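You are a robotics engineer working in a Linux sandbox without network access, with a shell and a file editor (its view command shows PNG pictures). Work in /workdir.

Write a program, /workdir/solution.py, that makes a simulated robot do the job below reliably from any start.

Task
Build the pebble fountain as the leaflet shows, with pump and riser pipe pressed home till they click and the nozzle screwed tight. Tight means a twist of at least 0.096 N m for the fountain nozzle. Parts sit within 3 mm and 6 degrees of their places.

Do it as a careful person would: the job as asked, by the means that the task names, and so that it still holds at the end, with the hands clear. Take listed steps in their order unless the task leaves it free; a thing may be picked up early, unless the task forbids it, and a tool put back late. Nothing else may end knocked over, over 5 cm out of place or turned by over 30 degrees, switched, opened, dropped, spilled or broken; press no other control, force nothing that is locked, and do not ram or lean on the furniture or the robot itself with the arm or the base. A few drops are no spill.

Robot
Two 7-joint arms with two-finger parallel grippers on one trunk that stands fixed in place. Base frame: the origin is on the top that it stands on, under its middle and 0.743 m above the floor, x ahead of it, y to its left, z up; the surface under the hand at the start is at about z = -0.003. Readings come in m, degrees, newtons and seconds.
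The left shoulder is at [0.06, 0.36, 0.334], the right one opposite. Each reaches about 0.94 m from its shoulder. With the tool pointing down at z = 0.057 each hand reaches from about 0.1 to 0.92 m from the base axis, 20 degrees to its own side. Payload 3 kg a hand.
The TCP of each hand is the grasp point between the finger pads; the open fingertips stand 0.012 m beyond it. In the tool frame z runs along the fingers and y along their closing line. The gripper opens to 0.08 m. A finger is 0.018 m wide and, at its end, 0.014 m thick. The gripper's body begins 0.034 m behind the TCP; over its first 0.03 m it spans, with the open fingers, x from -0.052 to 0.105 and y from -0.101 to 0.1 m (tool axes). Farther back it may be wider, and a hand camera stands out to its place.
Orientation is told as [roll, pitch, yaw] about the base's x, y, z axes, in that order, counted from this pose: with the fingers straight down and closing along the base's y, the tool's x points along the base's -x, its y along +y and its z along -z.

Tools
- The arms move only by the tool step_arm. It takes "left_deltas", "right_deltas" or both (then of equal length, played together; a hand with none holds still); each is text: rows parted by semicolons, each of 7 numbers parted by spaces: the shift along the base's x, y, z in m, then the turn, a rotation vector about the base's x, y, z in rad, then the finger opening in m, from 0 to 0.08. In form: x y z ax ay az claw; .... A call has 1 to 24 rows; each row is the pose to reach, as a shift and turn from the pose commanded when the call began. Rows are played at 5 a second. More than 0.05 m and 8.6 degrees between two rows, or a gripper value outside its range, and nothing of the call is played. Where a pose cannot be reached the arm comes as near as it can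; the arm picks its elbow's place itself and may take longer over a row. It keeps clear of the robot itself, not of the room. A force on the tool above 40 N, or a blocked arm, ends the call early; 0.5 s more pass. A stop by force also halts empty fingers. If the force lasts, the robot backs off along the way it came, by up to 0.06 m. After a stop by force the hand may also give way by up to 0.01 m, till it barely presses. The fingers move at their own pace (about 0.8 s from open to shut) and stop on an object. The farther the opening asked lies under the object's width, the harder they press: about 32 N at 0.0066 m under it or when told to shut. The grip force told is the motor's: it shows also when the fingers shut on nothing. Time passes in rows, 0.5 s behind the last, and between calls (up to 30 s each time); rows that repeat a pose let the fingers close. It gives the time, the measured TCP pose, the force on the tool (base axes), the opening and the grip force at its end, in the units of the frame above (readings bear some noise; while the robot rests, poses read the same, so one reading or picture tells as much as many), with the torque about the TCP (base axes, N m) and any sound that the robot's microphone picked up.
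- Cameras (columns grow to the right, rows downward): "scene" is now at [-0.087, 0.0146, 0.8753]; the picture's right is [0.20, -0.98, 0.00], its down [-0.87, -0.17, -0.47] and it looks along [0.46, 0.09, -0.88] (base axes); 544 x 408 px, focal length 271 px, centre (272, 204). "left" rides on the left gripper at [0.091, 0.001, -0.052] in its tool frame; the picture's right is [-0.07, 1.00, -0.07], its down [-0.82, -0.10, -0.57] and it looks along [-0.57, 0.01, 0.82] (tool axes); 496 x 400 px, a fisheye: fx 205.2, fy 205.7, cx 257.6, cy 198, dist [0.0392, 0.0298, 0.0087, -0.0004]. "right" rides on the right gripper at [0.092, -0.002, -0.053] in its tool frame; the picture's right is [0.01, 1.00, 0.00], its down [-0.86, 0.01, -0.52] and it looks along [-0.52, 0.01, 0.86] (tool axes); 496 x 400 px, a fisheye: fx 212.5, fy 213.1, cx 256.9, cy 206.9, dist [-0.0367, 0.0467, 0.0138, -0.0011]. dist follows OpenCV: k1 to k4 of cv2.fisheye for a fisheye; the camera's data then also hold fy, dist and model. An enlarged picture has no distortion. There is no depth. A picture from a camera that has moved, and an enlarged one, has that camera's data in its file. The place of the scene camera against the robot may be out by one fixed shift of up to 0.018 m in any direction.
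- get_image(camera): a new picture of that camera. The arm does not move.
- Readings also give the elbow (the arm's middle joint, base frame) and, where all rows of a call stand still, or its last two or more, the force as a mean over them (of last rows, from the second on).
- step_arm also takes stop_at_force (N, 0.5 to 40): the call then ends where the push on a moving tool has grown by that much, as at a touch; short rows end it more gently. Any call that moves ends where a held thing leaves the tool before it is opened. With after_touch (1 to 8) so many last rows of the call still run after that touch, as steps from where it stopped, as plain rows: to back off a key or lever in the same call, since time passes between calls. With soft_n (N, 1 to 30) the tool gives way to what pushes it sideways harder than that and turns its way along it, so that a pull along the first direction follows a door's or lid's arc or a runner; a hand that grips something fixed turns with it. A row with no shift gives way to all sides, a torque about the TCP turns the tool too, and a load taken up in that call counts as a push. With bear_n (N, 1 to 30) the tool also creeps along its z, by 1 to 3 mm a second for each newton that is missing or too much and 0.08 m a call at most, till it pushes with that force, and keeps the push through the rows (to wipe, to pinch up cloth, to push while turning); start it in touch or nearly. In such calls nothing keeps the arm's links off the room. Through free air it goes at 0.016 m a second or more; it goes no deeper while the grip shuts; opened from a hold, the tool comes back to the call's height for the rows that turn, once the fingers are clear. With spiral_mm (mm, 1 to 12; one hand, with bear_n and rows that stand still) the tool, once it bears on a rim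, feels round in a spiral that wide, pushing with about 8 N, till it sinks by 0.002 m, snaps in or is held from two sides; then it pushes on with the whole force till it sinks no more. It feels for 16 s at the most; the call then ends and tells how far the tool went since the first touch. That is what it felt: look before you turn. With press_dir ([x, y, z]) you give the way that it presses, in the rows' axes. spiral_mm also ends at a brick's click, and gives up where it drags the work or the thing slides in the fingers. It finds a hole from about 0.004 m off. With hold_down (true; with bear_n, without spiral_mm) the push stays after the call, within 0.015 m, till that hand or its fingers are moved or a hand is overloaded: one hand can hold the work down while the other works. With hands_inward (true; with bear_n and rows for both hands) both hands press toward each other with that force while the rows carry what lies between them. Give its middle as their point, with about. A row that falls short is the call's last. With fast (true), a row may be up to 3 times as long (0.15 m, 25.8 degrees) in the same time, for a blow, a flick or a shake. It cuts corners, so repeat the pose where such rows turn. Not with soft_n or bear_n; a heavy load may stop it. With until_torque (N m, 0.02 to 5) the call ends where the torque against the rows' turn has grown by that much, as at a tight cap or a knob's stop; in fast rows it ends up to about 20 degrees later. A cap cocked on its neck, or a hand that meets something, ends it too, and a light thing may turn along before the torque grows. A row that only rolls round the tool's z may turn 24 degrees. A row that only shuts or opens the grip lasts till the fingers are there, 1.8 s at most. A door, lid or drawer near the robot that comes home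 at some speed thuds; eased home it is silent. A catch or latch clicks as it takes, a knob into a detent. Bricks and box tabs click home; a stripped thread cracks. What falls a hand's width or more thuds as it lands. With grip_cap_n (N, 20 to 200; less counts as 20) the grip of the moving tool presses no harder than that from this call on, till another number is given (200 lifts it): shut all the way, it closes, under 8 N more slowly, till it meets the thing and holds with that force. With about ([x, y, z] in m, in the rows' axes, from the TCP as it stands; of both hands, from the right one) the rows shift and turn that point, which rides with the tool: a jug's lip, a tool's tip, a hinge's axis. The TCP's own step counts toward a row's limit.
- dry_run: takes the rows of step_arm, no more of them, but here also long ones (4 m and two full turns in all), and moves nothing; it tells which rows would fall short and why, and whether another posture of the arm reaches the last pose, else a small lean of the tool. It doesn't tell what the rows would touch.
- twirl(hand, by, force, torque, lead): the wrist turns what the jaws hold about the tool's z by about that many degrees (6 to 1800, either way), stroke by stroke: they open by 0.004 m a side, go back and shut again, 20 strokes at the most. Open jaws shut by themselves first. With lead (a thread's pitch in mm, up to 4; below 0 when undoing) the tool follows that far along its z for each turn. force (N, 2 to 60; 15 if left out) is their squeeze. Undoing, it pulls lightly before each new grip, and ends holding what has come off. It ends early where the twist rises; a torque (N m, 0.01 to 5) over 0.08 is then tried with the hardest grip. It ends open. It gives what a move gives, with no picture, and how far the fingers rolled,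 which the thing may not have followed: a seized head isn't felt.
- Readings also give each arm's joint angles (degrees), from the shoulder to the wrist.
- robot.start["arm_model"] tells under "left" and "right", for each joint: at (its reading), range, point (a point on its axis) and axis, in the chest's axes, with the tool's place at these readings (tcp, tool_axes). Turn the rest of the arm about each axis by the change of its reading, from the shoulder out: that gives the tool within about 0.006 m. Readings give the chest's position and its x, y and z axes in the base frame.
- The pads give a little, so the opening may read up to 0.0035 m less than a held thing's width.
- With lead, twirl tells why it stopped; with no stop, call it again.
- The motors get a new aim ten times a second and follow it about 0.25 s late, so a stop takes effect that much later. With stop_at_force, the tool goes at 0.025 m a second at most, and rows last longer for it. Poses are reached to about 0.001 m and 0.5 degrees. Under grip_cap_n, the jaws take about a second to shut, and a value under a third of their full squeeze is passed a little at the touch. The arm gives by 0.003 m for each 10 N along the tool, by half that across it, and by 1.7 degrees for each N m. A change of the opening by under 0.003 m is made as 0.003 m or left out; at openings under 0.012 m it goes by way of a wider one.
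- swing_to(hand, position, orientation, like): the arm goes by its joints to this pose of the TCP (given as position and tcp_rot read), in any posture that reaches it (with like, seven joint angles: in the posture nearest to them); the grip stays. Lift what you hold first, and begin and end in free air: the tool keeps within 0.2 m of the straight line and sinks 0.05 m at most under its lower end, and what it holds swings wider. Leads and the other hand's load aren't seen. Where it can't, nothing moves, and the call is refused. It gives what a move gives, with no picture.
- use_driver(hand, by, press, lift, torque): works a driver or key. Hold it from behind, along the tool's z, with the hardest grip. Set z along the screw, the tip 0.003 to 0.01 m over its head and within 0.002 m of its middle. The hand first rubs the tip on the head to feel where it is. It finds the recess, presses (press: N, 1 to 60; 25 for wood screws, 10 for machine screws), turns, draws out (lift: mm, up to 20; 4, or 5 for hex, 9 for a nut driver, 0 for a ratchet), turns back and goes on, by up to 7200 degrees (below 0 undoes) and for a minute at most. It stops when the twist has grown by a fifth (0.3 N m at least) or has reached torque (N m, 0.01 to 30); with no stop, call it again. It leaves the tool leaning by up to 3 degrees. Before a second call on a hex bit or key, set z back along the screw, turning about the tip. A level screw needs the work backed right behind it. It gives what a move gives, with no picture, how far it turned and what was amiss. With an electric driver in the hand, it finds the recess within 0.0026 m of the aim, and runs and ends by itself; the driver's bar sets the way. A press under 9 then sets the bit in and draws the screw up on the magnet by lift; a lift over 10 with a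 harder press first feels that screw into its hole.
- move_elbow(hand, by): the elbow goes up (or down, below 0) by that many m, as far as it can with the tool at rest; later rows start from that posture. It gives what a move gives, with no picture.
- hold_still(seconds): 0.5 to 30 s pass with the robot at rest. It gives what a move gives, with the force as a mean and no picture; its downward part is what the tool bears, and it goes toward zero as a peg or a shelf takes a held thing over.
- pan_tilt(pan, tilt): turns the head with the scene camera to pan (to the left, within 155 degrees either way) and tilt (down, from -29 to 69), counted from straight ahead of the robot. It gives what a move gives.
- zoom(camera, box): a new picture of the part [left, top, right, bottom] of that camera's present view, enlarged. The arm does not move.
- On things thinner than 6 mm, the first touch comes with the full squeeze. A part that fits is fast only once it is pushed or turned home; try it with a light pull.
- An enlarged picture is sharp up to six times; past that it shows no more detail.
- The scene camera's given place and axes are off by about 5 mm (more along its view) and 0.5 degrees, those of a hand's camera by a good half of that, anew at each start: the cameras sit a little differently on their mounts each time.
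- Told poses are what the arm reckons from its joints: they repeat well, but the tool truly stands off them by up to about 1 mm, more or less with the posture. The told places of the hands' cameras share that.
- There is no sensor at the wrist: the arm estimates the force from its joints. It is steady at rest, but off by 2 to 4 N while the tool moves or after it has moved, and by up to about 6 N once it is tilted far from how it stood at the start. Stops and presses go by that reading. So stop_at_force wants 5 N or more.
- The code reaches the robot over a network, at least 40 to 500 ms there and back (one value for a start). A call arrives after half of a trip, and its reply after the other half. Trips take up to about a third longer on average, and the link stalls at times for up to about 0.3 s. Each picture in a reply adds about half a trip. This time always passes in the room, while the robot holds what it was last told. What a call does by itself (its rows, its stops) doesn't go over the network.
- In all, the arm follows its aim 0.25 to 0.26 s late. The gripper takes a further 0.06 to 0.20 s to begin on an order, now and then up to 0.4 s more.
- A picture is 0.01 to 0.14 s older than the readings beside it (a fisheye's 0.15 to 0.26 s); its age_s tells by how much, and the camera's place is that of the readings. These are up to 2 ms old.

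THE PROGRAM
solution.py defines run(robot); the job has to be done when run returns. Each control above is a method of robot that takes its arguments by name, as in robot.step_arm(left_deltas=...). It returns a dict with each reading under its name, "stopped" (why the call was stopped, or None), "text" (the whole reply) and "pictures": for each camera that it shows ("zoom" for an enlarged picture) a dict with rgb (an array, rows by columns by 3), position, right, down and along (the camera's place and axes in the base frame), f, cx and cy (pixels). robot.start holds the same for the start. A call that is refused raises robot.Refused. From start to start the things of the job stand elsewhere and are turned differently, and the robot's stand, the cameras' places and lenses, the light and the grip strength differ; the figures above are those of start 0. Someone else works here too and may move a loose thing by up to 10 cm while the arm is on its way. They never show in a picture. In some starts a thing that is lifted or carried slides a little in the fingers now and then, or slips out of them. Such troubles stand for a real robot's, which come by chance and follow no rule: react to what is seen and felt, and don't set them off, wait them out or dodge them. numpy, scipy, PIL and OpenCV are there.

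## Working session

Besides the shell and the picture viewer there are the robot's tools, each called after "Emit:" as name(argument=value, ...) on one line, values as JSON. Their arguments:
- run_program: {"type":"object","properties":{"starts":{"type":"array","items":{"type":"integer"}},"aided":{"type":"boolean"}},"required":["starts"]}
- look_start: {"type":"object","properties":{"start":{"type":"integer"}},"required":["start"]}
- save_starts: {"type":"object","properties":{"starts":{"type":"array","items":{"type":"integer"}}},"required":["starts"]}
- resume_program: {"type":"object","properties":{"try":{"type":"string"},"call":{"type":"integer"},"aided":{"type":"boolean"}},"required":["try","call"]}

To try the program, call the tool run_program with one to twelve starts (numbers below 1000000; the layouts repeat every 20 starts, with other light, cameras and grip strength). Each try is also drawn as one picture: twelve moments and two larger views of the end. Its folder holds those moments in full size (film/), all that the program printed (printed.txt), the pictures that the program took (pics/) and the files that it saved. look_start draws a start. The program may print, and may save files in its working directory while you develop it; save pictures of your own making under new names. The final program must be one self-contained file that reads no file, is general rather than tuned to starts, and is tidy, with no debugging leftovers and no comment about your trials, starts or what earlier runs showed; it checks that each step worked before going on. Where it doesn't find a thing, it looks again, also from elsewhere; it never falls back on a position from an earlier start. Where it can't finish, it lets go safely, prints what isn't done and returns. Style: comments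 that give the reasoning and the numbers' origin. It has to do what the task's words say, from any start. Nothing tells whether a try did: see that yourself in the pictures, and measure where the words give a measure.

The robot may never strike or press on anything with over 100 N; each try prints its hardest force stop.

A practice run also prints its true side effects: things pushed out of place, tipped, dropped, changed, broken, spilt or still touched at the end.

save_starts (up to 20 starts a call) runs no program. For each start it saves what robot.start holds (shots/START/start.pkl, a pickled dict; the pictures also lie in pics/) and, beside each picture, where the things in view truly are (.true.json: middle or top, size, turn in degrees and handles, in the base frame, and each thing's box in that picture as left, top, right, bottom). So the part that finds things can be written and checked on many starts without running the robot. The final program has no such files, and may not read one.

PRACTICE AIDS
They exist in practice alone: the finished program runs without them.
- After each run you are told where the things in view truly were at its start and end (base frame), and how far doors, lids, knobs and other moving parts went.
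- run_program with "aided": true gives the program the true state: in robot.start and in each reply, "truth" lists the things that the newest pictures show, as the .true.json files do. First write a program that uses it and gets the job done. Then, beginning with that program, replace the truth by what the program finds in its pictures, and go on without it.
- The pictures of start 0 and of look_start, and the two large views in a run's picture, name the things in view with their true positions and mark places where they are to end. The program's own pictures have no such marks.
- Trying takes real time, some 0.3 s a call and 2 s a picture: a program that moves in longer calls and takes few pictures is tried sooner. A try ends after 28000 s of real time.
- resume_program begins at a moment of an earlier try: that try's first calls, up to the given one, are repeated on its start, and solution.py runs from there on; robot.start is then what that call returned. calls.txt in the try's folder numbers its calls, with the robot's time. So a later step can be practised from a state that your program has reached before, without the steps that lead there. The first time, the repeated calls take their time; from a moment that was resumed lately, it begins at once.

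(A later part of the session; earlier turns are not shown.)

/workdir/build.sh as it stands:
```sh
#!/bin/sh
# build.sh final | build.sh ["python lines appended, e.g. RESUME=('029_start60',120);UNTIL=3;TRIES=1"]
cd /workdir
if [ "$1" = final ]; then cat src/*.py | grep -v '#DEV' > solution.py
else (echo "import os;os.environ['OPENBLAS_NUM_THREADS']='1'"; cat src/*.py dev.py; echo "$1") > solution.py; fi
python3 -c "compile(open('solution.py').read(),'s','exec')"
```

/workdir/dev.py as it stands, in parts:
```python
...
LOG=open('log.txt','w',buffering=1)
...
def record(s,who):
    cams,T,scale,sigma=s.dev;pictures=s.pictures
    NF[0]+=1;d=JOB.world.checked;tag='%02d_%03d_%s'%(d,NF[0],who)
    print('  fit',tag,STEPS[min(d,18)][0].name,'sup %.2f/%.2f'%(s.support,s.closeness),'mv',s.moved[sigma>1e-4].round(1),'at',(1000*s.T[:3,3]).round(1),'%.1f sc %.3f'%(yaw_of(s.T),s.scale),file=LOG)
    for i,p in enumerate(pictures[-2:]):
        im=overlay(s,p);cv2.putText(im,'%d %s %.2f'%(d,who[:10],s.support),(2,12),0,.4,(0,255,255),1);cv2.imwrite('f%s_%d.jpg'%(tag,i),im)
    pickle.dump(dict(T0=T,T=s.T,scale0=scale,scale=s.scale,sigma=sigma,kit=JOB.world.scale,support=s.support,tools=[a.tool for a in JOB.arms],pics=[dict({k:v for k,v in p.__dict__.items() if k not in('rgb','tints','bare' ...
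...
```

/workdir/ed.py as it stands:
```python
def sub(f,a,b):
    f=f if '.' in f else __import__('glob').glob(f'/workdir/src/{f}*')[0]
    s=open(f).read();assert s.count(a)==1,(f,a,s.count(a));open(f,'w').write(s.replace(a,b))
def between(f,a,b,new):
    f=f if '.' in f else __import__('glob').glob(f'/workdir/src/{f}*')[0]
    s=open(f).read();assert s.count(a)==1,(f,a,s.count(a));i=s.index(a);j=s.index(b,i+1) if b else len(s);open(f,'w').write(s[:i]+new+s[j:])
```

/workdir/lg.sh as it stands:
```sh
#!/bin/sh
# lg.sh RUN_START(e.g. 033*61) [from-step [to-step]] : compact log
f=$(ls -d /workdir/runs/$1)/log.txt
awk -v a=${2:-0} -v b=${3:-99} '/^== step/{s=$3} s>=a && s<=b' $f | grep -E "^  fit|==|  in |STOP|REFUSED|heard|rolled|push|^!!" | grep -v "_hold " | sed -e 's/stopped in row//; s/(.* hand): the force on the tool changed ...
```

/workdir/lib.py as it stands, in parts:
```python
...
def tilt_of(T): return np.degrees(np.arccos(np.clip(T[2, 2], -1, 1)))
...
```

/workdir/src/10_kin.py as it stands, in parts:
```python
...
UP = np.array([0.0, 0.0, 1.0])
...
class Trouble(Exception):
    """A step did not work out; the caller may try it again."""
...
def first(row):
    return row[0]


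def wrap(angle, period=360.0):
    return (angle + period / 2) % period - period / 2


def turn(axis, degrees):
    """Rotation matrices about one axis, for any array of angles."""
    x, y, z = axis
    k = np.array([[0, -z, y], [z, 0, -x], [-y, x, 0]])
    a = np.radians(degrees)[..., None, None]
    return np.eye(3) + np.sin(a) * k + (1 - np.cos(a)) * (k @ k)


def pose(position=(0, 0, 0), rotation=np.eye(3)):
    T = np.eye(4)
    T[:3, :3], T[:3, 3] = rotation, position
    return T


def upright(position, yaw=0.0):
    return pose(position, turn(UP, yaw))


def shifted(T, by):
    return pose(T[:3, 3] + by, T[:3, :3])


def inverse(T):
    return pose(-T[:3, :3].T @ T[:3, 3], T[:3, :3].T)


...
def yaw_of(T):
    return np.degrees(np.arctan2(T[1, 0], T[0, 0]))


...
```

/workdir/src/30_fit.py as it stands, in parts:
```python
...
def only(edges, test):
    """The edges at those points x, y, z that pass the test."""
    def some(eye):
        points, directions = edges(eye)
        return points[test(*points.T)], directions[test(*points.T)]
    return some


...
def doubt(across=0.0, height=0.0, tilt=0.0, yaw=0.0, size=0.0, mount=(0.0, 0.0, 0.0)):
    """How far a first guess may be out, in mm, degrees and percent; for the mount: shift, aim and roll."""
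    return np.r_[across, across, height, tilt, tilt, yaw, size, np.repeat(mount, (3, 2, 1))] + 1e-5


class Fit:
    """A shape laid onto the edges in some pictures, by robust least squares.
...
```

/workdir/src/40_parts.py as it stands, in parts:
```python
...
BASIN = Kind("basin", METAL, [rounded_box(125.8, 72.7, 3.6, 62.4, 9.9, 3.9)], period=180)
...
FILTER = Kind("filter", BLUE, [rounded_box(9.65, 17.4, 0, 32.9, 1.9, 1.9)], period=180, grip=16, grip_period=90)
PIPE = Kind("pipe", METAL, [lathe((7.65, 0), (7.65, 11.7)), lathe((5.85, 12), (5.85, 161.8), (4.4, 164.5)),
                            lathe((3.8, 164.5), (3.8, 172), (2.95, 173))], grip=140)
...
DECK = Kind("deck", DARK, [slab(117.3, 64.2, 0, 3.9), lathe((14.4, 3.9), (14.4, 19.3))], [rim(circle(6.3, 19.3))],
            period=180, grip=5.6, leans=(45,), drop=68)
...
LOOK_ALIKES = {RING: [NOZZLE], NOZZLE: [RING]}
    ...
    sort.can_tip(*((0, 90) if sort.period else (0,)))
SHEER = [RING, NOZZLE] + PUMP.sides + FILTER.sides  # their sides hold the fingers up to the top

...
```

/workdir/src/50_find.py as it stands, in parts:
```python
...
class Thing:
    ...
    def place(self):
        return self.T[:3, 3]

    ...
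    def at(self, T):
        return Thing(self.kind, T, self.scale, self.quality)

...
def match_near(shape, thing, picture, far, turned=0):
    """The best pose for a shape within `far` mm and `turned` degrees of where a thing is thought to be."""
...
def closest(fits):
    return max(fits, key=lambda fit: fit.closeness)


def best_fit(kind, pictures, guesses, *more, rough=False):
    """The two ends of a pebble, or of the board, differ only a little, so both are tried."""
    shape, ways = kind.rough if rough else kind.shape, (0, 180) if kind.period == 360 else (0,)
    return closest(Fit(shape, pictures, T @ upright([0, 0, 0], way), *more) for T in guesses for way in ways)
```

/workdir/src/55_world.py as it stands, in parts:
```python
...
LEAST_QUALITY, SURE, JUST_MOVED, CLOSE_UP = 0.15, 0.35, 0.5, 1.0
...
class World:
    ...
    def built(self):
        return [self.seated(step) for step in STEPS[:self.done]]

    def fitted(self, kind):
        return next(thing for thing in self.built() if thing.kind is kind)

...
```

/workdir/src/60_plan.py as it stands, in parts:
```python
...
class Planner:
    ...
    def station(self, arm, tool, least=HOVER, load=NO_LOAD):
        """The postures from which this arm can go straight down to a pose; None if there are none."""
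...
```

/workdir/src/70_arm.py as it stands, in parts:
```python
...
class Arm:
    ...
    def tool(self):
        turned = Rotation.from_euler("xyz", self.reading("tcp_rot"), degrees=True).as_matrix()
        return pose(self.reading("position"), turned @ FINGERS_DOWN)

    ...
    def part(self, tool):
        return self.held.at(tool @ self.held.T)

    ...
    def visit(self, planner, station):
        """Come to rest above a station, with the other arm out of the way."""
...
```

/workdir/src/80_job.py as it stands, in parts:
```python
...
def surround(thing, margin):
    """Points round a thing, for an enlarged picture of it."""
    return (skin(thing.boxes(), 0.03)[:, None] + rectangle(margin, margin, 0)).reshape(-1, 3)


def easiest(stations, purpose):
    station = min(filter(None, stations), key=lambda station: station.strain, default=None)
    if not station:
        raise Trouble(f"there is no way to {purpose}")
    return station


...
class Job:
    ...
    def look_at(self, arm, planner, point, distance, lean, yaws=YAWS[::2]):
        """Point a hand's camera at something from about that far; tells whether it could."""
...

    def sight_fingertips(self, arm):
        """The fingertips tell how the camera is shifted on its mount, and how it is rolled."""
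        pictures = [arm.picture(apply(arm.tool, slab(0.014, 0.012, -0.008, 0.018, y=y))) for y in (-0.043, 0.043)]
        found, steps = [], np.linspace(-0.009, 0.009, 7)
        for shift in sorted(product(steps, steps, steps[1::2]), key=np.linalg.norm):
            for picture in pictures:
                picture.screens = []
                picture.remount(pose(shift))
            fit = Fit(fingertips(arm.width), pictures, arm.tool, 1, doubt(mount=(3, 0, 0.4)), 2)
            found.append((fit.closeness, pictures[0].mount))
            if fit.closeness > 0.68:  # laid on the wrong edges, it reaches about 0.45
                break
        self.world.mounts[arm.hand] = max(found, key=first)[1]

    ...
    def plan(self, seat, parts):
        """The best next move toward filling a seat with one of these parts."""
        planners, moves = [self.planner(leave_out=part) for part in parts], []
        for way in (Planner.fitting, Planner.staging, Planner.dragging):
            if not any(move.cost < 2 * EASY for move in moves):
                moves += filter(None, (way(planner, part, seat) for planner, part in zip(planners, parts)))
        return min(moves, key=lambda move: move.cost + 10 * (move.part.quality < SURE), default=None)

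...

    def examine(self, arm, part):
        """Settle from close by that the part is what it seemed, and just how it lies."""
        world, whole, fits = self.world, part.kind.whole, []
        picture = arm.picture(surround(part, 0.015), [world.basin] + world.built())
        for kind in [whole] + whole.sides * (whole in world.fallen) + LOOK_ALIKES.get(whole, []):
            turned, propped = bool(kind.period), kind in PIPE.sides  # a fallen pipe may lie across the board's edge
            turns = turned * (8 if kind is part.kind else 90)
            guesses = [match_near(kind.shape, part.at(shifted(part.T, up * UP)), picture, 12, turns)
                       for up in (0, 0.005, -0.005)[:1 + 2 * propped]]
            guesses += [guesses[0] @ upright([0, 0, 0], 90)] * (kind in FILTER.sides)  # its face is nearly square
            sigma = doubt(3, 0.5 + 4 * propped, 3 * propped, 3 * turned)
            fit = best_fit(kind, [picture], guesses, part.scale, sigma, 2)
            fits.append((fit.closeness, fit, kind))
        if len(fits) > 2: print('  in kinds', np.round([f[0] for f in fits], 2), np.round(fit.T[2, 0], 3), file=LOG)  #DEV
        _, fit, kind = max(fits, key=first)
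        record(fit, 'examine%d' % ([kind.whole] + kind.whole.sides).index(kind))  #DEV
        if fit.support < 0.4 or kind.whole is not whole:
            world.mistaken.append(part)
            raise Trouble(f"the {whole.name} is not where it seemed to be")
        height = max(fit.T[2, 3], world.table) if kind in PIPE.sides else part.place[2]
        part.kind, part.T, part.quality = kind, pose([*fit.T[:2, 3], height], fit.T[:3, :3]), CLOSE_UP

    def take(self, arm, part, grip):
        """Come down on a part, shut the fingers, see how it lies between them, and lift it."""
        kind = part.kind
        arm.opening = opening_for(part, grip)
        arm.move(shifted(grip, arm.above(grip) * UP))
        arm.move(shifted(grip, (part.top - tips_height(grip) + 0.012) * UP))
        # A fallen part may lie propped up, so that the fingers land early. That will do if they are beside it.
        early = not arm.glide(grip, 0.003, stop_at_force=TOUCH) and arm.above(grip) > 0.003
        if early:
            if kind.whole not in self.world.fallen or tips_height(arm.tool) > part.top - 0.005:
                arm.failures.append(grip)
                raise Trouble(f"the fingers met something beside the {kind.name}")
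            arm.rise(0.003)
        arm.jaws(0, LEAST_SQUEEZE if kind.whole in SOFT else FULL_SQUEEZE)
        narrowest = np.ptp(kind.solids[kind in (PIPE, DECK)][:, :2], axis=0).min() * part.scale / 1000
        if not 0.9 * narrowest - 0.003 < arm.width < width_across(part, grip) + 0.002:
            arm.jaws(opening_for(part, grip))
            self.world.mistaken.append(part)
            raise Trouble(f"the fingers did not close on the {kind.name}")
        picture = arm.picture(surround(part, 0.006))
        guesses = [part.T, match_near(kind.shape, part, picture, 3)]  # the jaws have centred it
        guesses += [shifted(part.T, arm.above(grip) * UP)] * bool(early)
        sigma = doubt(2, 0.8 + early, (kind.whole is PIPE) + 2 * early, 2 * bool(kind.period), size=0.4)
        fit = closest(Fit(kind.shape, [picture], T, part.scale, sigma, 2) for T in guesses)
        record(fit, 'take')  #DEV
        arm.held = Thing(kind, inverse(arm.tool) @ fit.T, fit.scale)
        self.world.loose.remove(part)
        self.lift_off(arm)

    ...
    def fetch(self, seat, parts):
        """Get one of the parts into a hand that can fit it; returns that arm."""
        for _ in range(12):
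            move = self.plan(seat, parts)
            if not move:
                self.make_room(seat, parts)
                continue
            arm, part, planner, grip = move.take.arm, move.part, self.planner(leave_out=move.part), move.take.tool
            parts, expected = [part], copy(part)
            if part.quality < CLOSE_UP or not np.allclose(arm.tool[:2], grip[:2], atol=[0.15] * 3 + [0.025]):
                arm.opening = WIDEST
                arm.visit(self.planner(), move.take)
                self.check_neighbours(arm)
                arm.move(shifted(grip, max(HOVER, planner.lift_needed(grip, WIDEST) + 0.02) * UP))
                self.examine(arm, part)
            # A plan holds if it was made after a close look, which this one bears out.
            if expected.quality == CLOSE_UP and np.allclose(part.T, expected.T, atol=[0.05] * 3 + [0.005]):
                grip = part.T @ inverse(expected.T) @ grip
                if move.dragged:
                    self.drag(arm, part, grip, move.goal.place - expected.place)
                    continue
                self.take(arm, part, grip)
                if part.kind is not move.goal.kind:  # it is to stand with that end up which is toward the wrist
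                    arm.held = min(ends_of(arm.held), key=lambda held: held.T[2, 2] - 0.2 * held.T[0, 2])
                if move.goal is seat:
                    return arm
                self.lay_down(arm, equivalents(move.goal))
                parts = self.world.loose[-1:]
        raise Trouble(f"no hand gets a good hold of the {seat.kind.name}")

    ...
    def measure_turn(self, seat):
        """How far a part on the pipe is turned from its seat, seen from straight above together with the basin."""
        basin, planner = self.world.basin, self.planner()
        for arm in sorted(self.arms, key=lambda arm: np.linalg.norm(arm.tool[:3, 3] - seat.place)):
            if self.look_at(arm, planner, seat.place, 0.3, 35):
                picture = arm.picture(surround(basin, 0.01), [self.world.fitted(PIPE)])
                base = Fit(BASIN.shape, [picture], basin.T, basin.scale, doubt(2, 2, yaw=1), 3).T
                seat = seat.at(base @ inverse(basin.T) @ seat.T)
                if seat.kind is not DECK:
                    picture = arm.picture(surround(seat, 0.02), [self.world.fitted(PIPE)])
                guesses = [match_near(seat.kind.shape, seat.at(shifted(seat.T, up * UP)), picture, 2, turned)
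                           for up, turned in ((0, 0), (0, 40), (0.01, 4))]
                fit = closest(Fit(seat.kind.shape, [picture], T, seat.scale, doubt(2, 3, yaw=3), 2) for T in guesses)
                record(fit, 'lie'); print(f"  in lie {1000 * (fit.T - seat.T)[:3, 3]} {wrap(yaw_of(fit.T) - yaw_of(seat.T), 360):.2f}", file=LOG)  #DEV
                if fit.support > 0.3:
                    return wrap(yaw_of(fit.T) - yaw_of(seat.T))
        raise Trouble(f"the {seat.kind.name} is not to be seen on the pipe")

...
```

```bash
cd /workdir && cat src/60_plan.py
```

```text
# ---------------------------------------------------------------- planning

PARKED = np.array([-35.0, -35, 0, 130, 0, 85, 0])  # folded up and swung outward, for either arm
AT_EASE = np.array([0.0, 20, 0, 120, 0, 60, -45])
HOVER = 0.09    # m above its work from where a hand takes its first look
PLAY = 0.004    # m between a part and each open finger
KEEP_OFF, SQUEEZE = 0.036, 0.018  # m: the robot stops so far from its own body, or up to so much nearer
MOST_FALL = 0.015  # m that a part may be let fall on the mat, if the hand can go no lower
EASY = 6        # what a move costs that is made in postures with little strain
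NO_LOAD = np.zeros((0, 4))
YAWS = np.arange(0, 360, 15)
ANY_LEAN = (0, 10, -10, 20, -20, 30, -30, 45, 52, 60)  # beyond these, the camera or the housing meets the table
FEW_LEANS = (0, 20, -20, 45)
# Ways to rest the fingers on a spot: their lean, and how far (m) they stay back from it.
TOUCHES = ((0, 0), (-25, 0), (25, 0), (45, 0), (52, 0), (56, 0.002), (59, 0.006))
RIGHTING = (60, 75, 45, 90, -60, -75, -45)     # against the axis of a part that lies, so 90 is an upright hand

# Where a hand works: the tool's pose, the height above it at which swings end, and the postures up there.
Station = namedtuple("Station", "arm tool rise postures strain")
# Taking a part at a station and bringing it to a goal: through the air, or dragged along the ground.
Move = namedtuple("Move", "cost part take goal dragged")


@lru_cache(maxsize=None)
def hand_skin(opening_mm):
    """Points on the hand, and the room (m) to be left under each: only the fingers feel a touch."""
    palm, pads = skin(PALM, 0.008), skin(fingers(opening_mm / 1000), 0.005)
    return np.r_[palm, pads], np.r_[np.full(len(palm), 0.003), np.zeros(len(pads))]


def look_up(heights, step, points):
    cell = np.clip(np.rint((points[..., :2] - MAP_FROM) / step), 0, np.array(heights.shape) - 1).astype(int)
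    return heights[cell[..., 0], cell[..., 1]]


def stamp(heights, cloud, margin):
    hull = cv2.convexHull(np.float32(cloud[:, :2]))
    grown = (hull + circle(margin, 0, 12)[:, :2] - MAP_FROM).reshape(-1, 2)
    corners = cv2.convexHull(np.int32(16 * grown[:, ::-1] / FINE))
    cv2.fillConvexPoly(heights, corners, cloud[:, 2].max() + 0.0005, shift=4)


def load_balls(part, tool):
    """Spheres round a held part, in the tool's frame."""
    points = apply(inverse(tool), skin(part.boxes(), 0.02))
    return balls(list(0.025 * np.unique(np.rint(points / 0.025), axis=0)), 0.02)


def tips_height(tool):
    return apply(tool, rectangle(FINGER_HALF_WIDTH, 0, FINGER_TIP))[:, 2].min()


def width_across(part, tool):
    """How wide the part is where the fingers close on it."""
    cloud = np.concatenate([solid for solid in part.solids() if solid[:, 2].max() > tips_height(tool)]) - tool[:3, 3]
    contour = along_loop(cloud[cv2.convexHull(np.float32(1000 * cloud[:, :2]), returnPoints=False)[:, 0]], 100, UP)[0]
    closing = tool[:3, 1]
    return np.ptp(contour[abs(contour @ np.cross(closing, UP)) < FINGER_HALF_WIDTH + 0.002] @ closing)


def opening_for(part, tool):
    return max(0.028, width_across(part, tool) + 2 * PLAY)


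def grip_on(part, yaw, lean):
    """The tool's pose with the fingers' lowest edge at the part's grip height, beside its middle."""
    a = np.radians(abs(lean))
    height = part.kind.grip * part.scale / 1000 + FINGER_TIP * np.cos(a) + FINGER_HALF_WIDTH * np.sin(a)
    # 3 mm toward the wrist at full lean: that centres the pads' lowest corners, and the pipe passes the palm.
    return part.T @ upright([0, 0, 0], yaw) @ pose([0.003 * lean / 45, 0, height], tool_axes(0, lean))


def equivalents(thing):
    """All poses in which a part looks as it does in this one."""
    return [thing.T @ upright([0, 0, 0], yaw) for yaw in YAWS if yaw % (thing.kind.period or 1) == 0]


def ends_of(thing):
    """A part that lies as the upright sort, with each end that may count as its top."""
    return [thing.at(T).whole for T in equivalents(thing)]


class Planner:
    """Plans against a map of heights, so a hand that is clear at its work is clear all the way up."""

    def __init__(self, world, arms, leave_out=None, doubtful=0.01):
        self.world, self.arms = world, arms
        self.floors, self.known = {}, {}
        ratio = round(COARSE / FINE)
        rough = world.surroundings()
        rough = np.maximum(rough, cv2.dilate(rough * (rough > 0.05), disc(doubtful / COARSE)))
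        self.heights = np.float32(world.table + look_up(rough, COARSE, map_cells(FINE, 0)))
        if leave_out and leave_out.kind.whole in world.fallen:
            # Low clutter round a fallen part is the part itself, or the wood on which it lies.
            around = np.full_like(self.heights, -1)
            stamp(around, np.concatenate(leave_out.solids()) + 0.03 * UP, 0.035)
            low = self.heights < around
            self.heights[low] = np.minimum(self.heights[low], leave_out.place[2])
        if world.basin:
            stamp(self.heights, world.basin.solids()[0], 0.002)
            for hollow in HOLLOWS:
                stamp(self.heights, apply(world.basin.T, hollow * world.scale / 1000), 0)
        # Loose things have only been seen from afar, to about 5 mm.
        solids = [(solid[:, 2].max(), solid, margin)
                  for things, margin in ((world.built(), 0.0015), ([world.board] + world.loose, 0.004))
                  for thing in things if thing not in (None, leave_out) for solid in thing.solids()]
        for leaflet, share in product(world.leaflets, np.linspace(0, 1, 60)):  # a ramp, with its prop behind
            back, half, top = LEAFLET_FACE[3] * leaflet.scale / 1000
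            stair = apply(leaflet.T, rectangle(back, half, share * top, (1 + share) * back))
            solids.append((stair[0, 2], stair, 0.004 + 0.008 * share))
        tops = np.full_like(self.heights, world.table)
        for _, solid, margin in sorted(solids, key=first):
            stamp(tops, solid, margin)
        self.heights = np.maximum(self.heights, tops)
        self.coarse = cv2.dilate(self.heights, np.ones((ratio, ratio), np.uint8))[::ratio, ::ratio]

    def lift_needed(self, tool, opening):
        """How far the hand has to stay above this pose."""
        key = round(1000 * opening), tuple(np.round(tool, 4).ravel())
            points, room = hand_skin(key[0])
            points = apply(tool, points)
            self.known[key] = max(0.0, np.max(look_up(self.heights, FINE, points) + room - points[:, 2]))

    def passes(self, part):
        """Whether a carried part is 8 mm above all that is under it."""
        points = skin(part.boxes(), 0.008)
        return np.all(points[:, 2] > look_up(self.heights, FINE, points) + 0.008)

    def sunk(self, spheres):
        """How far each sphere of each posture would have to rise to keep about 15 mm off all on the map."""
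        depths = -spheres[..., 2]
        sizes = np.rint((spheres[:1, :, 3].ravel() + 0.015) / COARSE).astype(int)
        for size in set(sizes):
            if size not in self.floors:
                steps = np.arange(-size, size + 1)
                bowl = COARSE * np.sqrt(np.maximum(size**2 - steps**2 - steps[:, None]**2, 0))
                self.floors[size] = ndimage.grey_dilation(self.coarse, footprint=disc(size), structure=bowl)
            depths[:, sizes == size] += look_up(self.floors[size], COARSE, spheres[:, sizes == size])
        return depths

    def aloft(self, spheres):
        return np.all(self.sunk(spheres) < 0, 1)

    def margins(self, arm, q, load=None):
        """For each posture: whether it keeps off the room, and what it has to spare to its joints' ends and the robot.

        Without `load`, the hand may be down at its work."""
        T, upper, fore = arm_balls(arm.kinematics, q)
        hand = hand_balls(T, NO_LOAD if load is None else load)
        links = np.concatenate([upper, fore], 1)
        pairs = ((links, arm.neighbour), (hand, arm.neighbour), (hand, arm.stand), (hand, upper), (fore, arm.stand),
                 (fore[:, 5:], upper[:, :2]))
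        # The robot goes right up to the post, whose spheres are generous at its foot, where only the hand comes.
        gaps = [gap(*pair) for pair in pairs] + [gap(links, POST_BALLS) + 0.006, gap(hand, POST_BALLS) + 0.026]
        spare = np.c_[(arm.kinematics.slack(q) - 4) / 100, np.column_stack(gaps) - KEEP_OFF,
                      3 * berth(carried(T, HAND_OUTLINE)) - SQUEEZE]
        # The first two spheres are the shoulder, which only turns on the spot.
        return self.aloft(links[:, 2:]) & (load is None or self.aloft(hand)), spare

    def rise_needed(self, tool, least, load):
        """How far straight up the hand has to go before it may swing."""
        spheres = hand_balls(tool[None], load, 0.01)
        over_all = self.world.table + TALLEST + spheres[..., 3] - spheres[..., 2]  # no height helps with the wall
        return max(least, np.minimum(self.sunk(spheres), over_all).max() + 0.005)

    def station(self, arm, tool, least=HOVER, load=NO_LOAD):
        """The postures from which this arm can go straight down to a pose; None if there are none."""
        key = arm, round(least, 3), len(load) > 0, tuple(np.round(tool, 3).ravel())
            kinematics, rise = arm.kinematics, self.rise_needed(tool, least, load)
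            q = kinematics.postures(tool)
            strain = np.zeros(len(q))
            for lift, carrying in ((0, None), (rise / 2, None), (rise / 2, load)):
                if not len(q):
                    break
                q = np.nan_to_num(kinematics.follow(q, lift * UP), nan=999) if lift else q
                clear, spare = self.margins(arm, q, carrying)
                squeezed = -spare.min(1, initial=0) / SQUEEZE
                clear &= squeezed < 1
                q = q[clear]
                strain = np.maximum(strain[clear], kinematics.strain(q, AT_EASE) + 10 * squeezed[clear])
            strain += np.minimum(abs(q - arm.q).max(1) / 40, 1) + abs(q - arm.q).sum(1) / 1000
            strain += 8 * sum(np.allclose(tool[:2], T[:2], atol=[0.3] * 3 + [0.03]) for T in arm.failures)
            self.known[key] = Station(arm, tool, rise, q[np.argsort(strain)[:8]], strain.min()) if len(q) else None

    def can_sidestep(self, arm, tool, offset):
        """Whether the hand, which is straight above `tool`, can carry its part from there sideways."""
        down = arm.kinematics.follow(arm.q, (tool - arm.tool)[:3, 3])
        q = np.nan_to_num(np.r_[down, arm.kinematics.follow(np.nan_to_num(down), offset)], nan=999)
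        clear, spare = self.margins(arm, q)
        return clear[1] and np.all(spare[1] >= np.minimum(spare[0], 0)) and all(
            self.lift_needed(shifted(T, -0.01 * UP), arm.width) == 0 and self.passes(arm.part(T))
            for T in (shifted(tool, share * offset) for share in (1, 0.67, 0.33)))

    def passable(self, arm, path, load):
        """Whether straight lines in joint space through some postures are clear, and nowhere tighter than their ends."""
        legs = [np.linspace(a, b, 2 + int(abs(b - a).max() / 2)) for a, b in zip(path, path[1:])]
        clear, spare = self.margins(arm, np.concatenate(legs), load)
        # An arm that already stands too near something in the room gets 10 degrees to come clear.
        clear[:6] |= not clear[0]
        return clear.all() and np.all(spare > spare[[0, -1]].min(0, initial=0.003) - 0.003)

    def ways(self, arm, goals, load, rng, direct):
        """Paths to try: straight, then over the top, then along two trees that grow from both ends."""
        def moved(q, by):
            there = arm.kinematics.follow(q, by)[0]
            return there if np.isfinite(there).all() else q

        def nearest(tree, q):
            return min(tree, key=lambda branch: np.linalg.norm(branch[-1] - q))

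        for goal, by in product(goals[:4 * direct], (0, 0.1, 0.2, 0.3)):
            yield [arm.q, moved(arm.q, by * UP), moved(goal, by * UP), goal]
        trees = [[arm.q]], [[goal] for goal in goals]
        for q in arm.trail[::-1]:  # the way by which it came may be the only way out
            if self.passable(arm, [trees[0][-1][-1], q], load):
                trees[0].append(trees[0][-1] + [q])
        for k in range(800):
            tree, other = trees[k % 2], trees[1 - k % 2]
            branch = tree[rng.integers(len(tree))]
            if rng.random() < 0.4:
                q = moved(branch[-1], rng.normal([0, 0, 0.04], 0.07))
            else:  # folded up, an arm has room to turn any way
                folded = PARKED + np.r_[rng.uniform(-30, 110), rng.normal(0, 50 * rng.random(), 6)]
                branch = nearest(tree, folded) if rng.random() < 0.5 else branch
                q = branch[-1] + min(1, 1.3 * rng.random()) * (folded - branch[-1])
            clear, spare = self.margins(arm, q, load)
            root, tip = arm.kinematics.forward([branch[0], q])[0][:, 2, 3]
            if clear[0] and spare.min() > 0 and tip > min(root, 0.3) and self.passable(arm, [branch[-1], q], load):
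                tree.append(branch + [q])
                yield (tree[-1] + nearest(other, q)[::-1])[::-1 if k % 2 else 1]

    def route(self, arm, goals, load, rng, direct):
        """Postures to pass from the present one to one of the goals."""
        for path in self.ways(arm, goals, load, rng, direct):
            if self.passable(arm, path, load):
                for skip in range(len(path) - 2, 0, -1):
                    if direct and self.passable(arm, [path[skip - 1], path[skip + 1]], load):
                        del path[skip]
                return path[1:]
        raise Trouble(f"the {arm.hand} arm finds no clear way")

    def takes(self, part, leans, step=15):
        """Stations for taking the part, `step` degrees apart, each with the fingers' opening and their load."""
        kind = part.kind
        for lean, yaw, along in product(leans, range(0, 360, max(step, kind.grip_period)), kind.grip_shifts):
            grip = shifted(grip_on(part, yaw, lean), along * part.T[:3, 0] / 1000)
            # On a part that lies on its side, only some of them come from above with the fingers level.
            if abs(grip[2, 1]) > 0.06 or grip[2, 2] > -0.6:
                continue
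            opening = opening_for(part, grip)
            higher = self.lift_needed(grip, opening)
            if opening <= WIDEST and higher <= np.ptp(part.solids()[0][:, 2]) / (2 if kind in SHEER else 4):
                grip = shifted(grip, higher * UP)
                load = load_balls(part, grip)
                for arm in self.arms:
                    station = self.station(arm, grip, self.rise_needed(grip, HOVER, load))
                    if station:
                        yield station._replace(strain=station.strain + 400 * higher + abs(along) / 30), opening, load

    def touches(self, spot, shifts):
        """Stations for resting the shut fingers on a spot, with room for some shifts from there."""
        for (lean, back), yaw in product(TOUCHES, YAWS):
            lowest_edge = upright(spot, yaw) @ pose([back, 0, 0], tool_axes(0, lean))
            tool = lowest_edge @ pose([np.sign(lean) * FINGER_HALF_WIDTH, 0, -FINGER_TIP])
            if all(self.lift_needed(shifted(tool, by), 0) < 0.002 for by in shifts):
                yield from filter(None, (self.station(arm, tool) for arm in self.arms))

    def delivery(self, arm, tool, opening, load, most_drop=0.0, clearance=0.0):
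        """The station for letting go of a part, as near above this pose as the hand fits."""
        drop = self.lift_needed(tool, opening)
        if drop > most_drop + 0.0005:
            return None
        station = self.station(arm, shifted(tool, drop * UP), clearance - drop + 0.05, load)
        return station and station._replace(strain=station.strain + 50 * drop)

    def transfer(self, part, goal, leans, step=15, **limits):
        """The easiest way for one hand to carry a part to a goal."""
        best, sources = None, [part] if part.kind is goal.kind else ends_of(part)
        for rank, lean in enumerate(leans):
            if best and best.cost < EASY + rank:  # easy enough: the later leans are second choices
                break
            for source in sources:
                for (take, opening, load), T in product(self.takes(source, [lean], step), equivalents(goal)):
                    leave = self.delivery(take.arm, T @ inverse(source.T) @ take.tool, opening, load, **limits)
                    if leave and (not best or take.strain + leave.strain + rank < best.cost):
                        best = Move(take.strain + leave.strain + rank, part, take, goal, False)
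        return best

    def laid_out(self, part, yaws):
        """The part put down on bare mat, turned in each of some ways; the roomiest and handiest places first."""
        cells = map_cells(COARSE, self.world.table)
        bare = (self.coarse < self.world.table + 0.001) & self.world.bare
        for x, y, radius in ROBOT_FEET:
            bare &= np.linalg.norm(cells[..., :2] - [x, y], axis=2) > radius
        room = COARSE * ndimage.distance_transform_edt(bare)
        merit = np.minimum(room, 0.11) - 0.12 * np.linalg.norm(cells[..., :2] - [0.4, 0], axis=2)
        merit[room < 0.02] = -np.inf
        while np.isfinite(merit.max()):
            spot = cells.reshape(-1, 3)[merit.argmax()]
            merit[np.linalg.norm(cells - spot, axis=2) < 0.1] = -np.inf
            for laid in (part.at(upright(spot, yaw)) for yaw in yaws):
                if look_up(room, COARSE, skin(laid.boxes(), COARSE)).min() > 0:
                    yield laid

    def limits(self, seat):
        """How far the part may drop into its seat, and from how high above it has to come."""
        entry = max(thing.top for thing in [self.world.basin] + self.world.built() if thing.overlaps(seat))
        return dict(most_drop=seat.kind.drop / 1000, clearance=entry - seat.place[2])

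    def fitting(self, part, seat):
        """A move that brings the part straight to its seat."""
        return self.transfer(part, seat, RIGHTING if part.kind.tipped else part.kind.leans, **self.limits(seat))

    def layings(self, part, seat):
        """Moves that lay the part out in the open, on its feet or as it lies, and turned to suit the next move."""
        ways = [(end, RIGHTING, 15, MOST_FALL) for end in ends_of(part) if part.kind.tipped]
        ways.append((part, ANY_LEAN, 15 if any(self.takes(part, ANY_LEAN)) else 5, 0))
        for source, leans, step, fall in ways:
            turns = np.array([0, 90, 45, -45, -90, 135, -135, 180])[:source.kind.period // 45 or 1]
            most = 8 * len(turns) * any(self.takes(source, leans, step))
            for staged in islice(self.laid_out(source, yaw_of(seat.T) + turns), most):
                later = self.fitting(staged, seat)
                if source.kind.tipped and not later:
                    later = self.transfer(staged, seat.at(staged.T), RIGHTING, most_drop=MOST_FALL)
                move = later and self.transfer(part, staged, leans, step, most_drop=fall + 0.002)
                if move:
                    yield move._replace(cost=move.cost + later.cost + EASY * (later.goal is not seat))

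    def staging(self, part, seat):
        """The easiest of those moves; the longer it has looked, the less it asks."""
        best = None
        for count, move in enumerate(self.layings(part, seat)):
            best = min(best or move, move, key=first)
            if best.cost < 2 * EASY + 3 + count + max(0, best.take.strain - EASY):  # no place mends a hard take
                break
        return best

    def dragging(self, part, seat):
        """A move that slides the part, under the shut fingers, to where a hand can take it with ease."""
        if part.kind is PIPE or not any(self.touches(part.summit, [0 * UP])):  # the pipe would topple
            return None
        underside = skin(part.boxes(), 0.004)
        for by in np.concatenate([circle(radius, 0, 16) for radius in (0.03, 0.06, 0.1, 0.15)]):
            shifts, goal = np.linspace(0 * by, by, 9), part.at(shifted(part.T, by))
            uneven = np.mean(abs(look_up(self.heights, FINE, underside + shifts[:, None]) - part.place[2]) > 0.005, 1)
            if uneven.max() > uneven[0] or not any(take.strain < EASY for take, *_ in self.takes(goal, FEW_LEANS, 30)):
                continue
            # The more the fingers lean, the sooner they slide off.
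            rated = [(at.strain + 10 * (1 + at.tool[2, 2]), at) for at in self.touches(part.summit, shifts)]
            for cost, station in sorted(rated, key=first):
                postures = station.postures
                for share in (0.25, 0.5, 1):
                    there = station.arm.kinematics.follow(postures, share * by - station.rise * UP)
                    clear, spare = self.margins(station.arm, np.nan_to_num(there, nan=999))
                    postures = postures[clear & np.all(spare > (share / 2 - 1) * SQUEEZE, 1)]
                if len(postures):
                    cost += EASY * (2.5 + 3 * part.kind.tipped)  # for the moves still to come
                    return Move(cost, part, station._replace(postures=postures), goal, True)
        return None
```

```bash
cd /workdir && sed -n 1,116p src/50_find.py | grep -v "^$"; cat src/20_cam.py | grep -n "def " ; W=135 ./lg.sh '051*125' 3 3 | grep -v "whole\|REFUSED" | tail -12
```

```text
# ---------------------------------------------------------------- finding things
# The stretch of table that is mapped (m): all that the hands can reach.
MAP_FROM, MAP_TO = np.array([-0.3, -1.1]), np.array([1.1, 1.1])
FINE, COARSE = 0.002, 0.01
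def map_cells(step, z):
    x, y = (low + step * np.arange(round((high - low) / step)) for low, high in zip(MAP_FROM, MAP_TO))
    return np.stack(np.meshgrid(x, y, [z], indexing="ij"), -1)[:, :, 0]
def tones(picture):
    """For each pixel, in logarithms: green over red, green over blue, and lightness."""
    log = np.log(picture.smooth() + DARK_LEVEL)
    return np.dstack([log[..., 1] - log[..., 0], log[..., 1] - log[..., 2], log.mean(2)])
# How far the tones of a bare surface stray: shade changes its lightness far more than its hue.
MAT_SPREAD, WOOD_SPREAD = np.array([0.08, 0.12, 1.1]), np.array([0.1, 0.18, 0.3])
def mat_tone(picture, table, known):
    """The mat is the greenest of the common tones on the table ahead, if that is in view."""
    points = map_cells(0.02, table)[20:48, 30:80].reshape(-1, 3)
    found = picture.sample(picture.project(points[picture.shows(points)])[None], tones(picture))[0]
    if len(found) < 50:
        return known
    scaled = found / MAT_SPREAD
    common = cKDTree(scaled).query_ball_point(scaled, 0.5, return_length=True)
    return found[np.argmax(common * (common > common.max() / 4) * np.exp(10 * found[:, 0]))]
def against(pixels, tone, spread):
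    """The pixels' tones less a surface's, which first settles on this picture, and where they match it."""
    off = pixels - tone
    for _ in range(2):
        near = off[::4, ::4][np.linalg.norm(off[::4, ::4] / spread, axis=2) < 1]
        if len(near) > 300:
            off -= np.median(near, 0)
    # Shade goes deeper than sheen goes bright.
    return off, np.linalg.norm(np.maximum(off * [1, 1, 1.5], -off) / spread, axis=2) < 1
class Thing:
    def __init__(self, kind, T, scale, quality=1.0):
        self.kind, self.T, self.scale, self.quality = kind, T, scale, quality
    @property
    def place(self):
        return self.T[:3, 3]
    @property
    def top(self):
        return max(solid[:, 2].max() for solid in self.solids())
    @property
    def summit(self):
        return np.r_[self.place[:2], self.top]
    @property
    def whole(self):
        """The same thing as the upright sort, whichever side it lies on."""
        lie = pose(self.kind.lie[:3, 3] * self.scale / 1000, self.kind.lie[:3, :3])
        return Thing(self.kind.whole, self.T @ lie, self.scale, self.quality)
    def at(self, T):
        return Thing(self.kind, T, self.scale, self.quality)
    def solids(self):
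        return [apply(self.T, solid * self.scale / 1000) for solid in self.kind.solids]
    def boxes(self):
        return [self.T @ box(*(self.scale * np.array([s.min(0), s.max(0)]).T)) for s in self.kind.solids]
    def core(self):
        """Points well inside its main body."""
        body = self.solids()[0]
        return 0.7 * body + 0.3 * body.mean(0)
    def footprint(self):
        return cv2.convexHull(np.float32(1000 * self.solids()[0][:, :2]))
    def overlaps(self, other):
        a, b = self.footprint(), other.footprint()
        return cv2.intersectConvexConvex(a, b)[0] > 0.2 * min(cv2.contourArea(a), cv2.contourArea(b))
    def clashes(self, other):
        """Whether both claim the same room, rather than that one lies on the other."""
        a, b = (thing.solids()[0][:, 2] for thing in (self, other))
        return min(a.max(), b.max()) > max(a.min(), b.min()) + 0.001 and self.overlaps(other)
def edge_image(picture, bare, blur):
    return np.dstack([np.log(picture.smooth(blur) + DARK_LEVEL) @ OPPONENT.T,
                      cv2.GaussianBlur(np.float32(bare), (0, 0), blur)])
def best_match(shape, scale, places, yaws, step, picture, image):
    """The place and turn at which a shape's edges meet the most contrast; places are `step` mm apart."""
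    middle = places.mean(0)
    best = -1, None, scale
    for yaw in yaws:
        points, directions = (x[::3] for x in model_edges(shape, upright(middle, yaw), scale, picture))
        apart = max(1.0, 0.8 * step * pixels_per_mm(picture, points.mean(0)))
        across = apart * edge_pixels(picture, points, directions)[1]
        pixels = picture.project(points + (places - middle)[:, None])
        change = picture.sample(pixels + across, image) - picture.sample(pixels - across, image)
        contrast = np.linalg.norm(change[..., :3], axis=2)
        score = np.mean((contrast / (contrast + 0.15) + abs(change[..., 3])) * picture.holds(pixels), 1)
        if score.max() > best[0]:
            best = score.max(), upright(places[score.argmax()], yaw), scale
    return best
17:    def __init__(self, data, carrier=None, mount=np.eye(4), robot=(), whole=True):
30:    def remount(self, mount):
34:    def eye(self):
37:    def project(self, points):
47:    def holds(self, pixels, margin=4):
53:    def shows(self, points, screens=None):
68:    def frame(self, points):
74:    def sample(self, pixels, image):
80:    def marked(self, points, mask):
86:    def silhouette(self, clouds, grow=0):
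97:    def smooth(self, blur=1.0):
101:def disc(radius):
== step 3 pipe call 832 cpu 449 loose 16
 in plan 34.9 drag right lean 0 [ 0.49 0.04 -0.01] [ 0.49 -0.06 -0.01] 0s
070_examine1 0.55/0.41 mv [ 0.4 -0.1 -1.8 -0. -0.1 -1. ] at [482. 39.4 -16. ] 110.1 sc 0.966
 in plan 34.0 drag right lean 0 [ 0.48 0.04 -0.01] [ 0.48 -0.02 -0.01] 0s
842 1404 feel_down<drag<fetch r [481.8 39.5 15.5] F [-0.4, 0.1, 1.1] w 0.0 29.1 STOP 9 
 in plan 14.9 lay right lean 0 [ 0.48 -0.02 -0.01] [ 0.42 -0.41 -0.01] 1s
071_examine1 0.52/0.37 mv [ 0.9 0.7 -2.3 0.7 -0.1 -0.8] at [486.5 -13.9 -16.5] 109.3 sc 0.966
 in plan 34.3 drag right lean 0 [ 0.49 -0.01 -0.01] [ 0.47 -0.04 -0.01] 0s
072_examine1 0.51/0.36 mv [-0.6 0.3 -4.8 1.3 -0.1 -0.6] at [487.2 -17.2 -9. ] 108.7 sc 0.966
861 1433 feel_down<drag<fetch r [487.7 -17.5 15.8] F [-0.7, -0.2, 1.9] w 0.0 29.9 STOP 9 
 in plan 14.3 lay right lean 1 [ 0.47 -0.04 -0.01] [ 0.42 -0.41 -0.01] 1s
!! the pipe is no longer where it was
```

```bash
cd /workdir && grep -n "def best_fit" -B6 -A12 src/*.py | cut -d- -f3- | cut -c1-140; cat ed.py; grep -n "measure_turn" -A3 src/80_job.py | head -8
```

```text
def closest(fits):
    return max(fits, key=lambda fit: fit.closeness)


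src/50_find.py:211:def best_fit(kind, pictures, guesses, *more, rough=False):
    """The two ends of a pebble, or of the board, differ only a little, so both are tried."""
    shape, ways = kind.rough if rough else kind.shape, (0, 180) if kind.period == 360 else (0,)
    return closest(Fit(shape, pictures, T @ upright([0, 0, 0], way), *more) for T in guesses for way in ways)
def sub(f,a,b):
    f=f if '.' in f else __import__('glob').glob(f'/workdir/src/{f}*')[0]
    s=open(f).read();assert s.count(a)==1,(f,a,s.count(a));open(f,'w').write(s.replace(a,b))
def between(f,a,b,new):
    f=f if '.' in f else __import__('glob').glob(f'/workdir/src/{f}*')[0]
    s=open(f).read();assert s.count(a)==1,(f,a,s.count(a));i=s.index(a);j=s.index(b,i+1) if b else len(s);open(f,'w').write(s[:i]+new+s[j:])
467:    def measure_turn(self, seat):
468-        """How far a part on the pipe is turned from its seat, seen from straight above together with the basin."""
469-        basin, planner = self.world.basin, self.planner()
470-        for arm in sorted(self.arms, key=lambda arm: np.linalg.norm(arm.tool[:3, 3] - seat.place)):
--
504:            askew = self.measure_turn(seat)
505-            if abs(askew) < 3:
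506-                return
```

```bash
cd /workdir && cat > tmp/e.py <<'EOF'
exec(open('ed.py').read())
between('80','    def examine(self, arm, part):','    def take(self, arm, part, grip):','''    def confirm(self, part, kind, fit):
        """Take over what a close look has shown of a part."""
        if fit.support < 0.4 or kind.whole is not part.kind.whole:
            self.world.mistaken.append(part)
            raise Trouble(f"the {part.kind.name} is not where it seemed to be")
        height = fit.T[2, 3] if kind is LYING_PIPE else part.place[2]
        part.kind, part.T, part.quality = kind, pose([*fit.T[:2, 3], height], fit.T[:3, :3]), CLOSE_UP

    def size_up(self, pipe):
        """A fallen pipe may lie propped up on something, so it takes two views from either side of it."""
        planner = self.planner()
        arm = next(self.arms_over(planner, pipe.place + 0.03 * pipe.T[:3, 1], 0.24), None)
        if not arm:
            raise Trouble("no hand can look at the pipe")
        pictures = [arm.picture(surround(pipe, 0.03), [self.world.basin])]
        beside = (planner.station(arm, shifted(arm.tool, by * pipe.T[:3, 1]), 0) for by in (-0.08, 0.08))
        arm.visit(planner, easiest(beside, "look at the pipe"))
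        pictures.append(arm.picture(surround(pipe, 0.03), [self.world.basin]))
        guesses = [match_near(LYING_PIPE.shape, pipe.at(shifted(pipe.T, up * UP)), pictures[0], 20, 14)
                   for up in np.arange(-0.012, 0.025, 0.006)]
        axis = closest(Fit(SHAFT, pictures, T, pipe.scale, doubt(3, 5, 4, 3), 2) for T in guesses).T
        rolled = np.degrees(np.arcsin(axis[2, 1]))
        guesses = [axis @ pose([along, 0, 0], turn([1, 0, 0], -rolled)) for along in np.arange(-0.04, 0.041, 0.004)]
        fit = best_fit(LYING_PIPE, pictures, guesses, pipe.scale, doubt(2, 1), 2)
        record(fit, 'sizeup'); print('  in sizeup', 1000 * pipe.place, '%.1f roll %.1f tilt %.1f' % (yaw_of(pipe.T), rolled, tilt_of(fit.T)), file=LOG)  #DEV
        self.confirm(pipe, LYING_PIPE, fit)

    def examine(self, arm, part):
        """Settle from close by that the part is what it seemed, and just how it lies."""
        world, whole, fits = self.world, part.kind.whole, {}
        picture = arm.picture(surround(part, 0.015), [world.basin] + world.built())
        kinds = [whole] + whole.sides * (whole in world.fallen) + LOOK_ALIKES.get(whole, [])
        for kind in [part.kind] if whole is PIPE else kinds:
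            turned = bool(kind.period)
            guesses = [match_near(kind.shape, part, picture, 12, turned * (8 if kind is part.kind else 90))]
            guesses += [guesses[0] @ upright([0, 0, 0], 90)] * (kind in FILTER.sides)  # its face is nearly square
            if kind is LYING_PIPE:  # two views have told more of it than this one can
                fits[Fit(kind.shape, [picture], part.T, part.scale, doubt(2, yaw=0.5), 3)] = kind
            else:
                fits[best_fit(kind, [picture], guesses, part.scale, doubt(3, 0.5, yaw=3 * turned), 2)] = kind
        fit = closest(fits)
        if len(fits) > 2: print('  in kinds', np.round([f.closeness for f in fits], 2), file=LOG)  #DEV
        record(fit, 'examine%d' % ([fits[fit].whole] + fits[fit].whole.sides).index(fits[fit]))  #DEV
        self.confirm(part, fits[fit], fit)

''')
sub('80','''    def sight_fingertips(self, arm):''','''    def arms_over(self, planner, point, distance):
        """Bring each hand's camera in turn straight above a point, the nearer one first."""
        for arm in sorted(self.arms, key=lambda arm: np.linalg.norm(arm.tool[:3, 3] - point)):
            if self.look_at(arm, planner, point, distance, 35):
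                yield arm

    def sight_fingertips(self, arm):''')
between('80','''        basin, planner = self.world.basin, self.planner()
        for arm in sorted(''','''        raise Trouble(f"the {seat.kind.name} is not to be seen on the pipe")''','''        basin = self.world.basin
        for arm in self.arms_over(self.planner(), seat.place, 0.3):
            picture = arm.picture(surround(basin, 0.01), [self.world.fitted(PIPE)])
            base = Fit(BASIN.shape, [picture], basin.T, basin.scale, doubt(2, 2, yaw=1), 3).T
            seat = seat.at(base @ inverse(basin.T) @ seat.T)
            if seat.kind is not DECK:
                picture = arm.picture(surround(seat, 0.02), [self.world.fitted(PIPE)])
            guesses = [match_near(seat.kind.shape, seat.at(shifted(seat.T, up * UP)), picture, 2, turned)
                       for up, turned in ((0, 0), (0, 40), (0.01, 4))]
            fit = closest(Fit(seat.kind.shape, [picture], T, seat.scale, doubt(2, 3, yaw=3), 2) for T in guesses)
            record(fit, 'lie'); print(f"  in lie {1000 * (fit.T - seat.T)[:3, 3]} {wrap(yaw_of(fit.T) - yaw_of(seat.T), 360):.2f}", file=LOG)  #DEV
            if fit.support > 0.3:
                return wrap(yaw_of(fit.T) - yaw_of(seat.T))
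''')
sub('80','''        for _ in range(12):
            move = self.plan(seat, parts)
''','''        for _ in range(12):
            if parts and parts[0].kind is LYING_PIPE and parts[0].quality < CLOSE_UP:
                self.size_up(parts[0])
            move = self.plan(seat, parts)
''')
sub('80','''(kind.whole is PIPE) + 2 * early''','''(kind is PIPE) + 2 * early''')
sub('40','''SHEER = [''','''LYING_PIPE = PIPE.sides[0]
SHAFT = [only(LYING_PIPE.shape[0], lambda x, y, z: abs(x) < 55)]
SHEER = [''')
EOF
./py tmp/e.py; ./build.sh "STEPS[1:3]=[];DROPS=[1];UNTIL=2;PFAR=.5"
```

```text
(no output)
```

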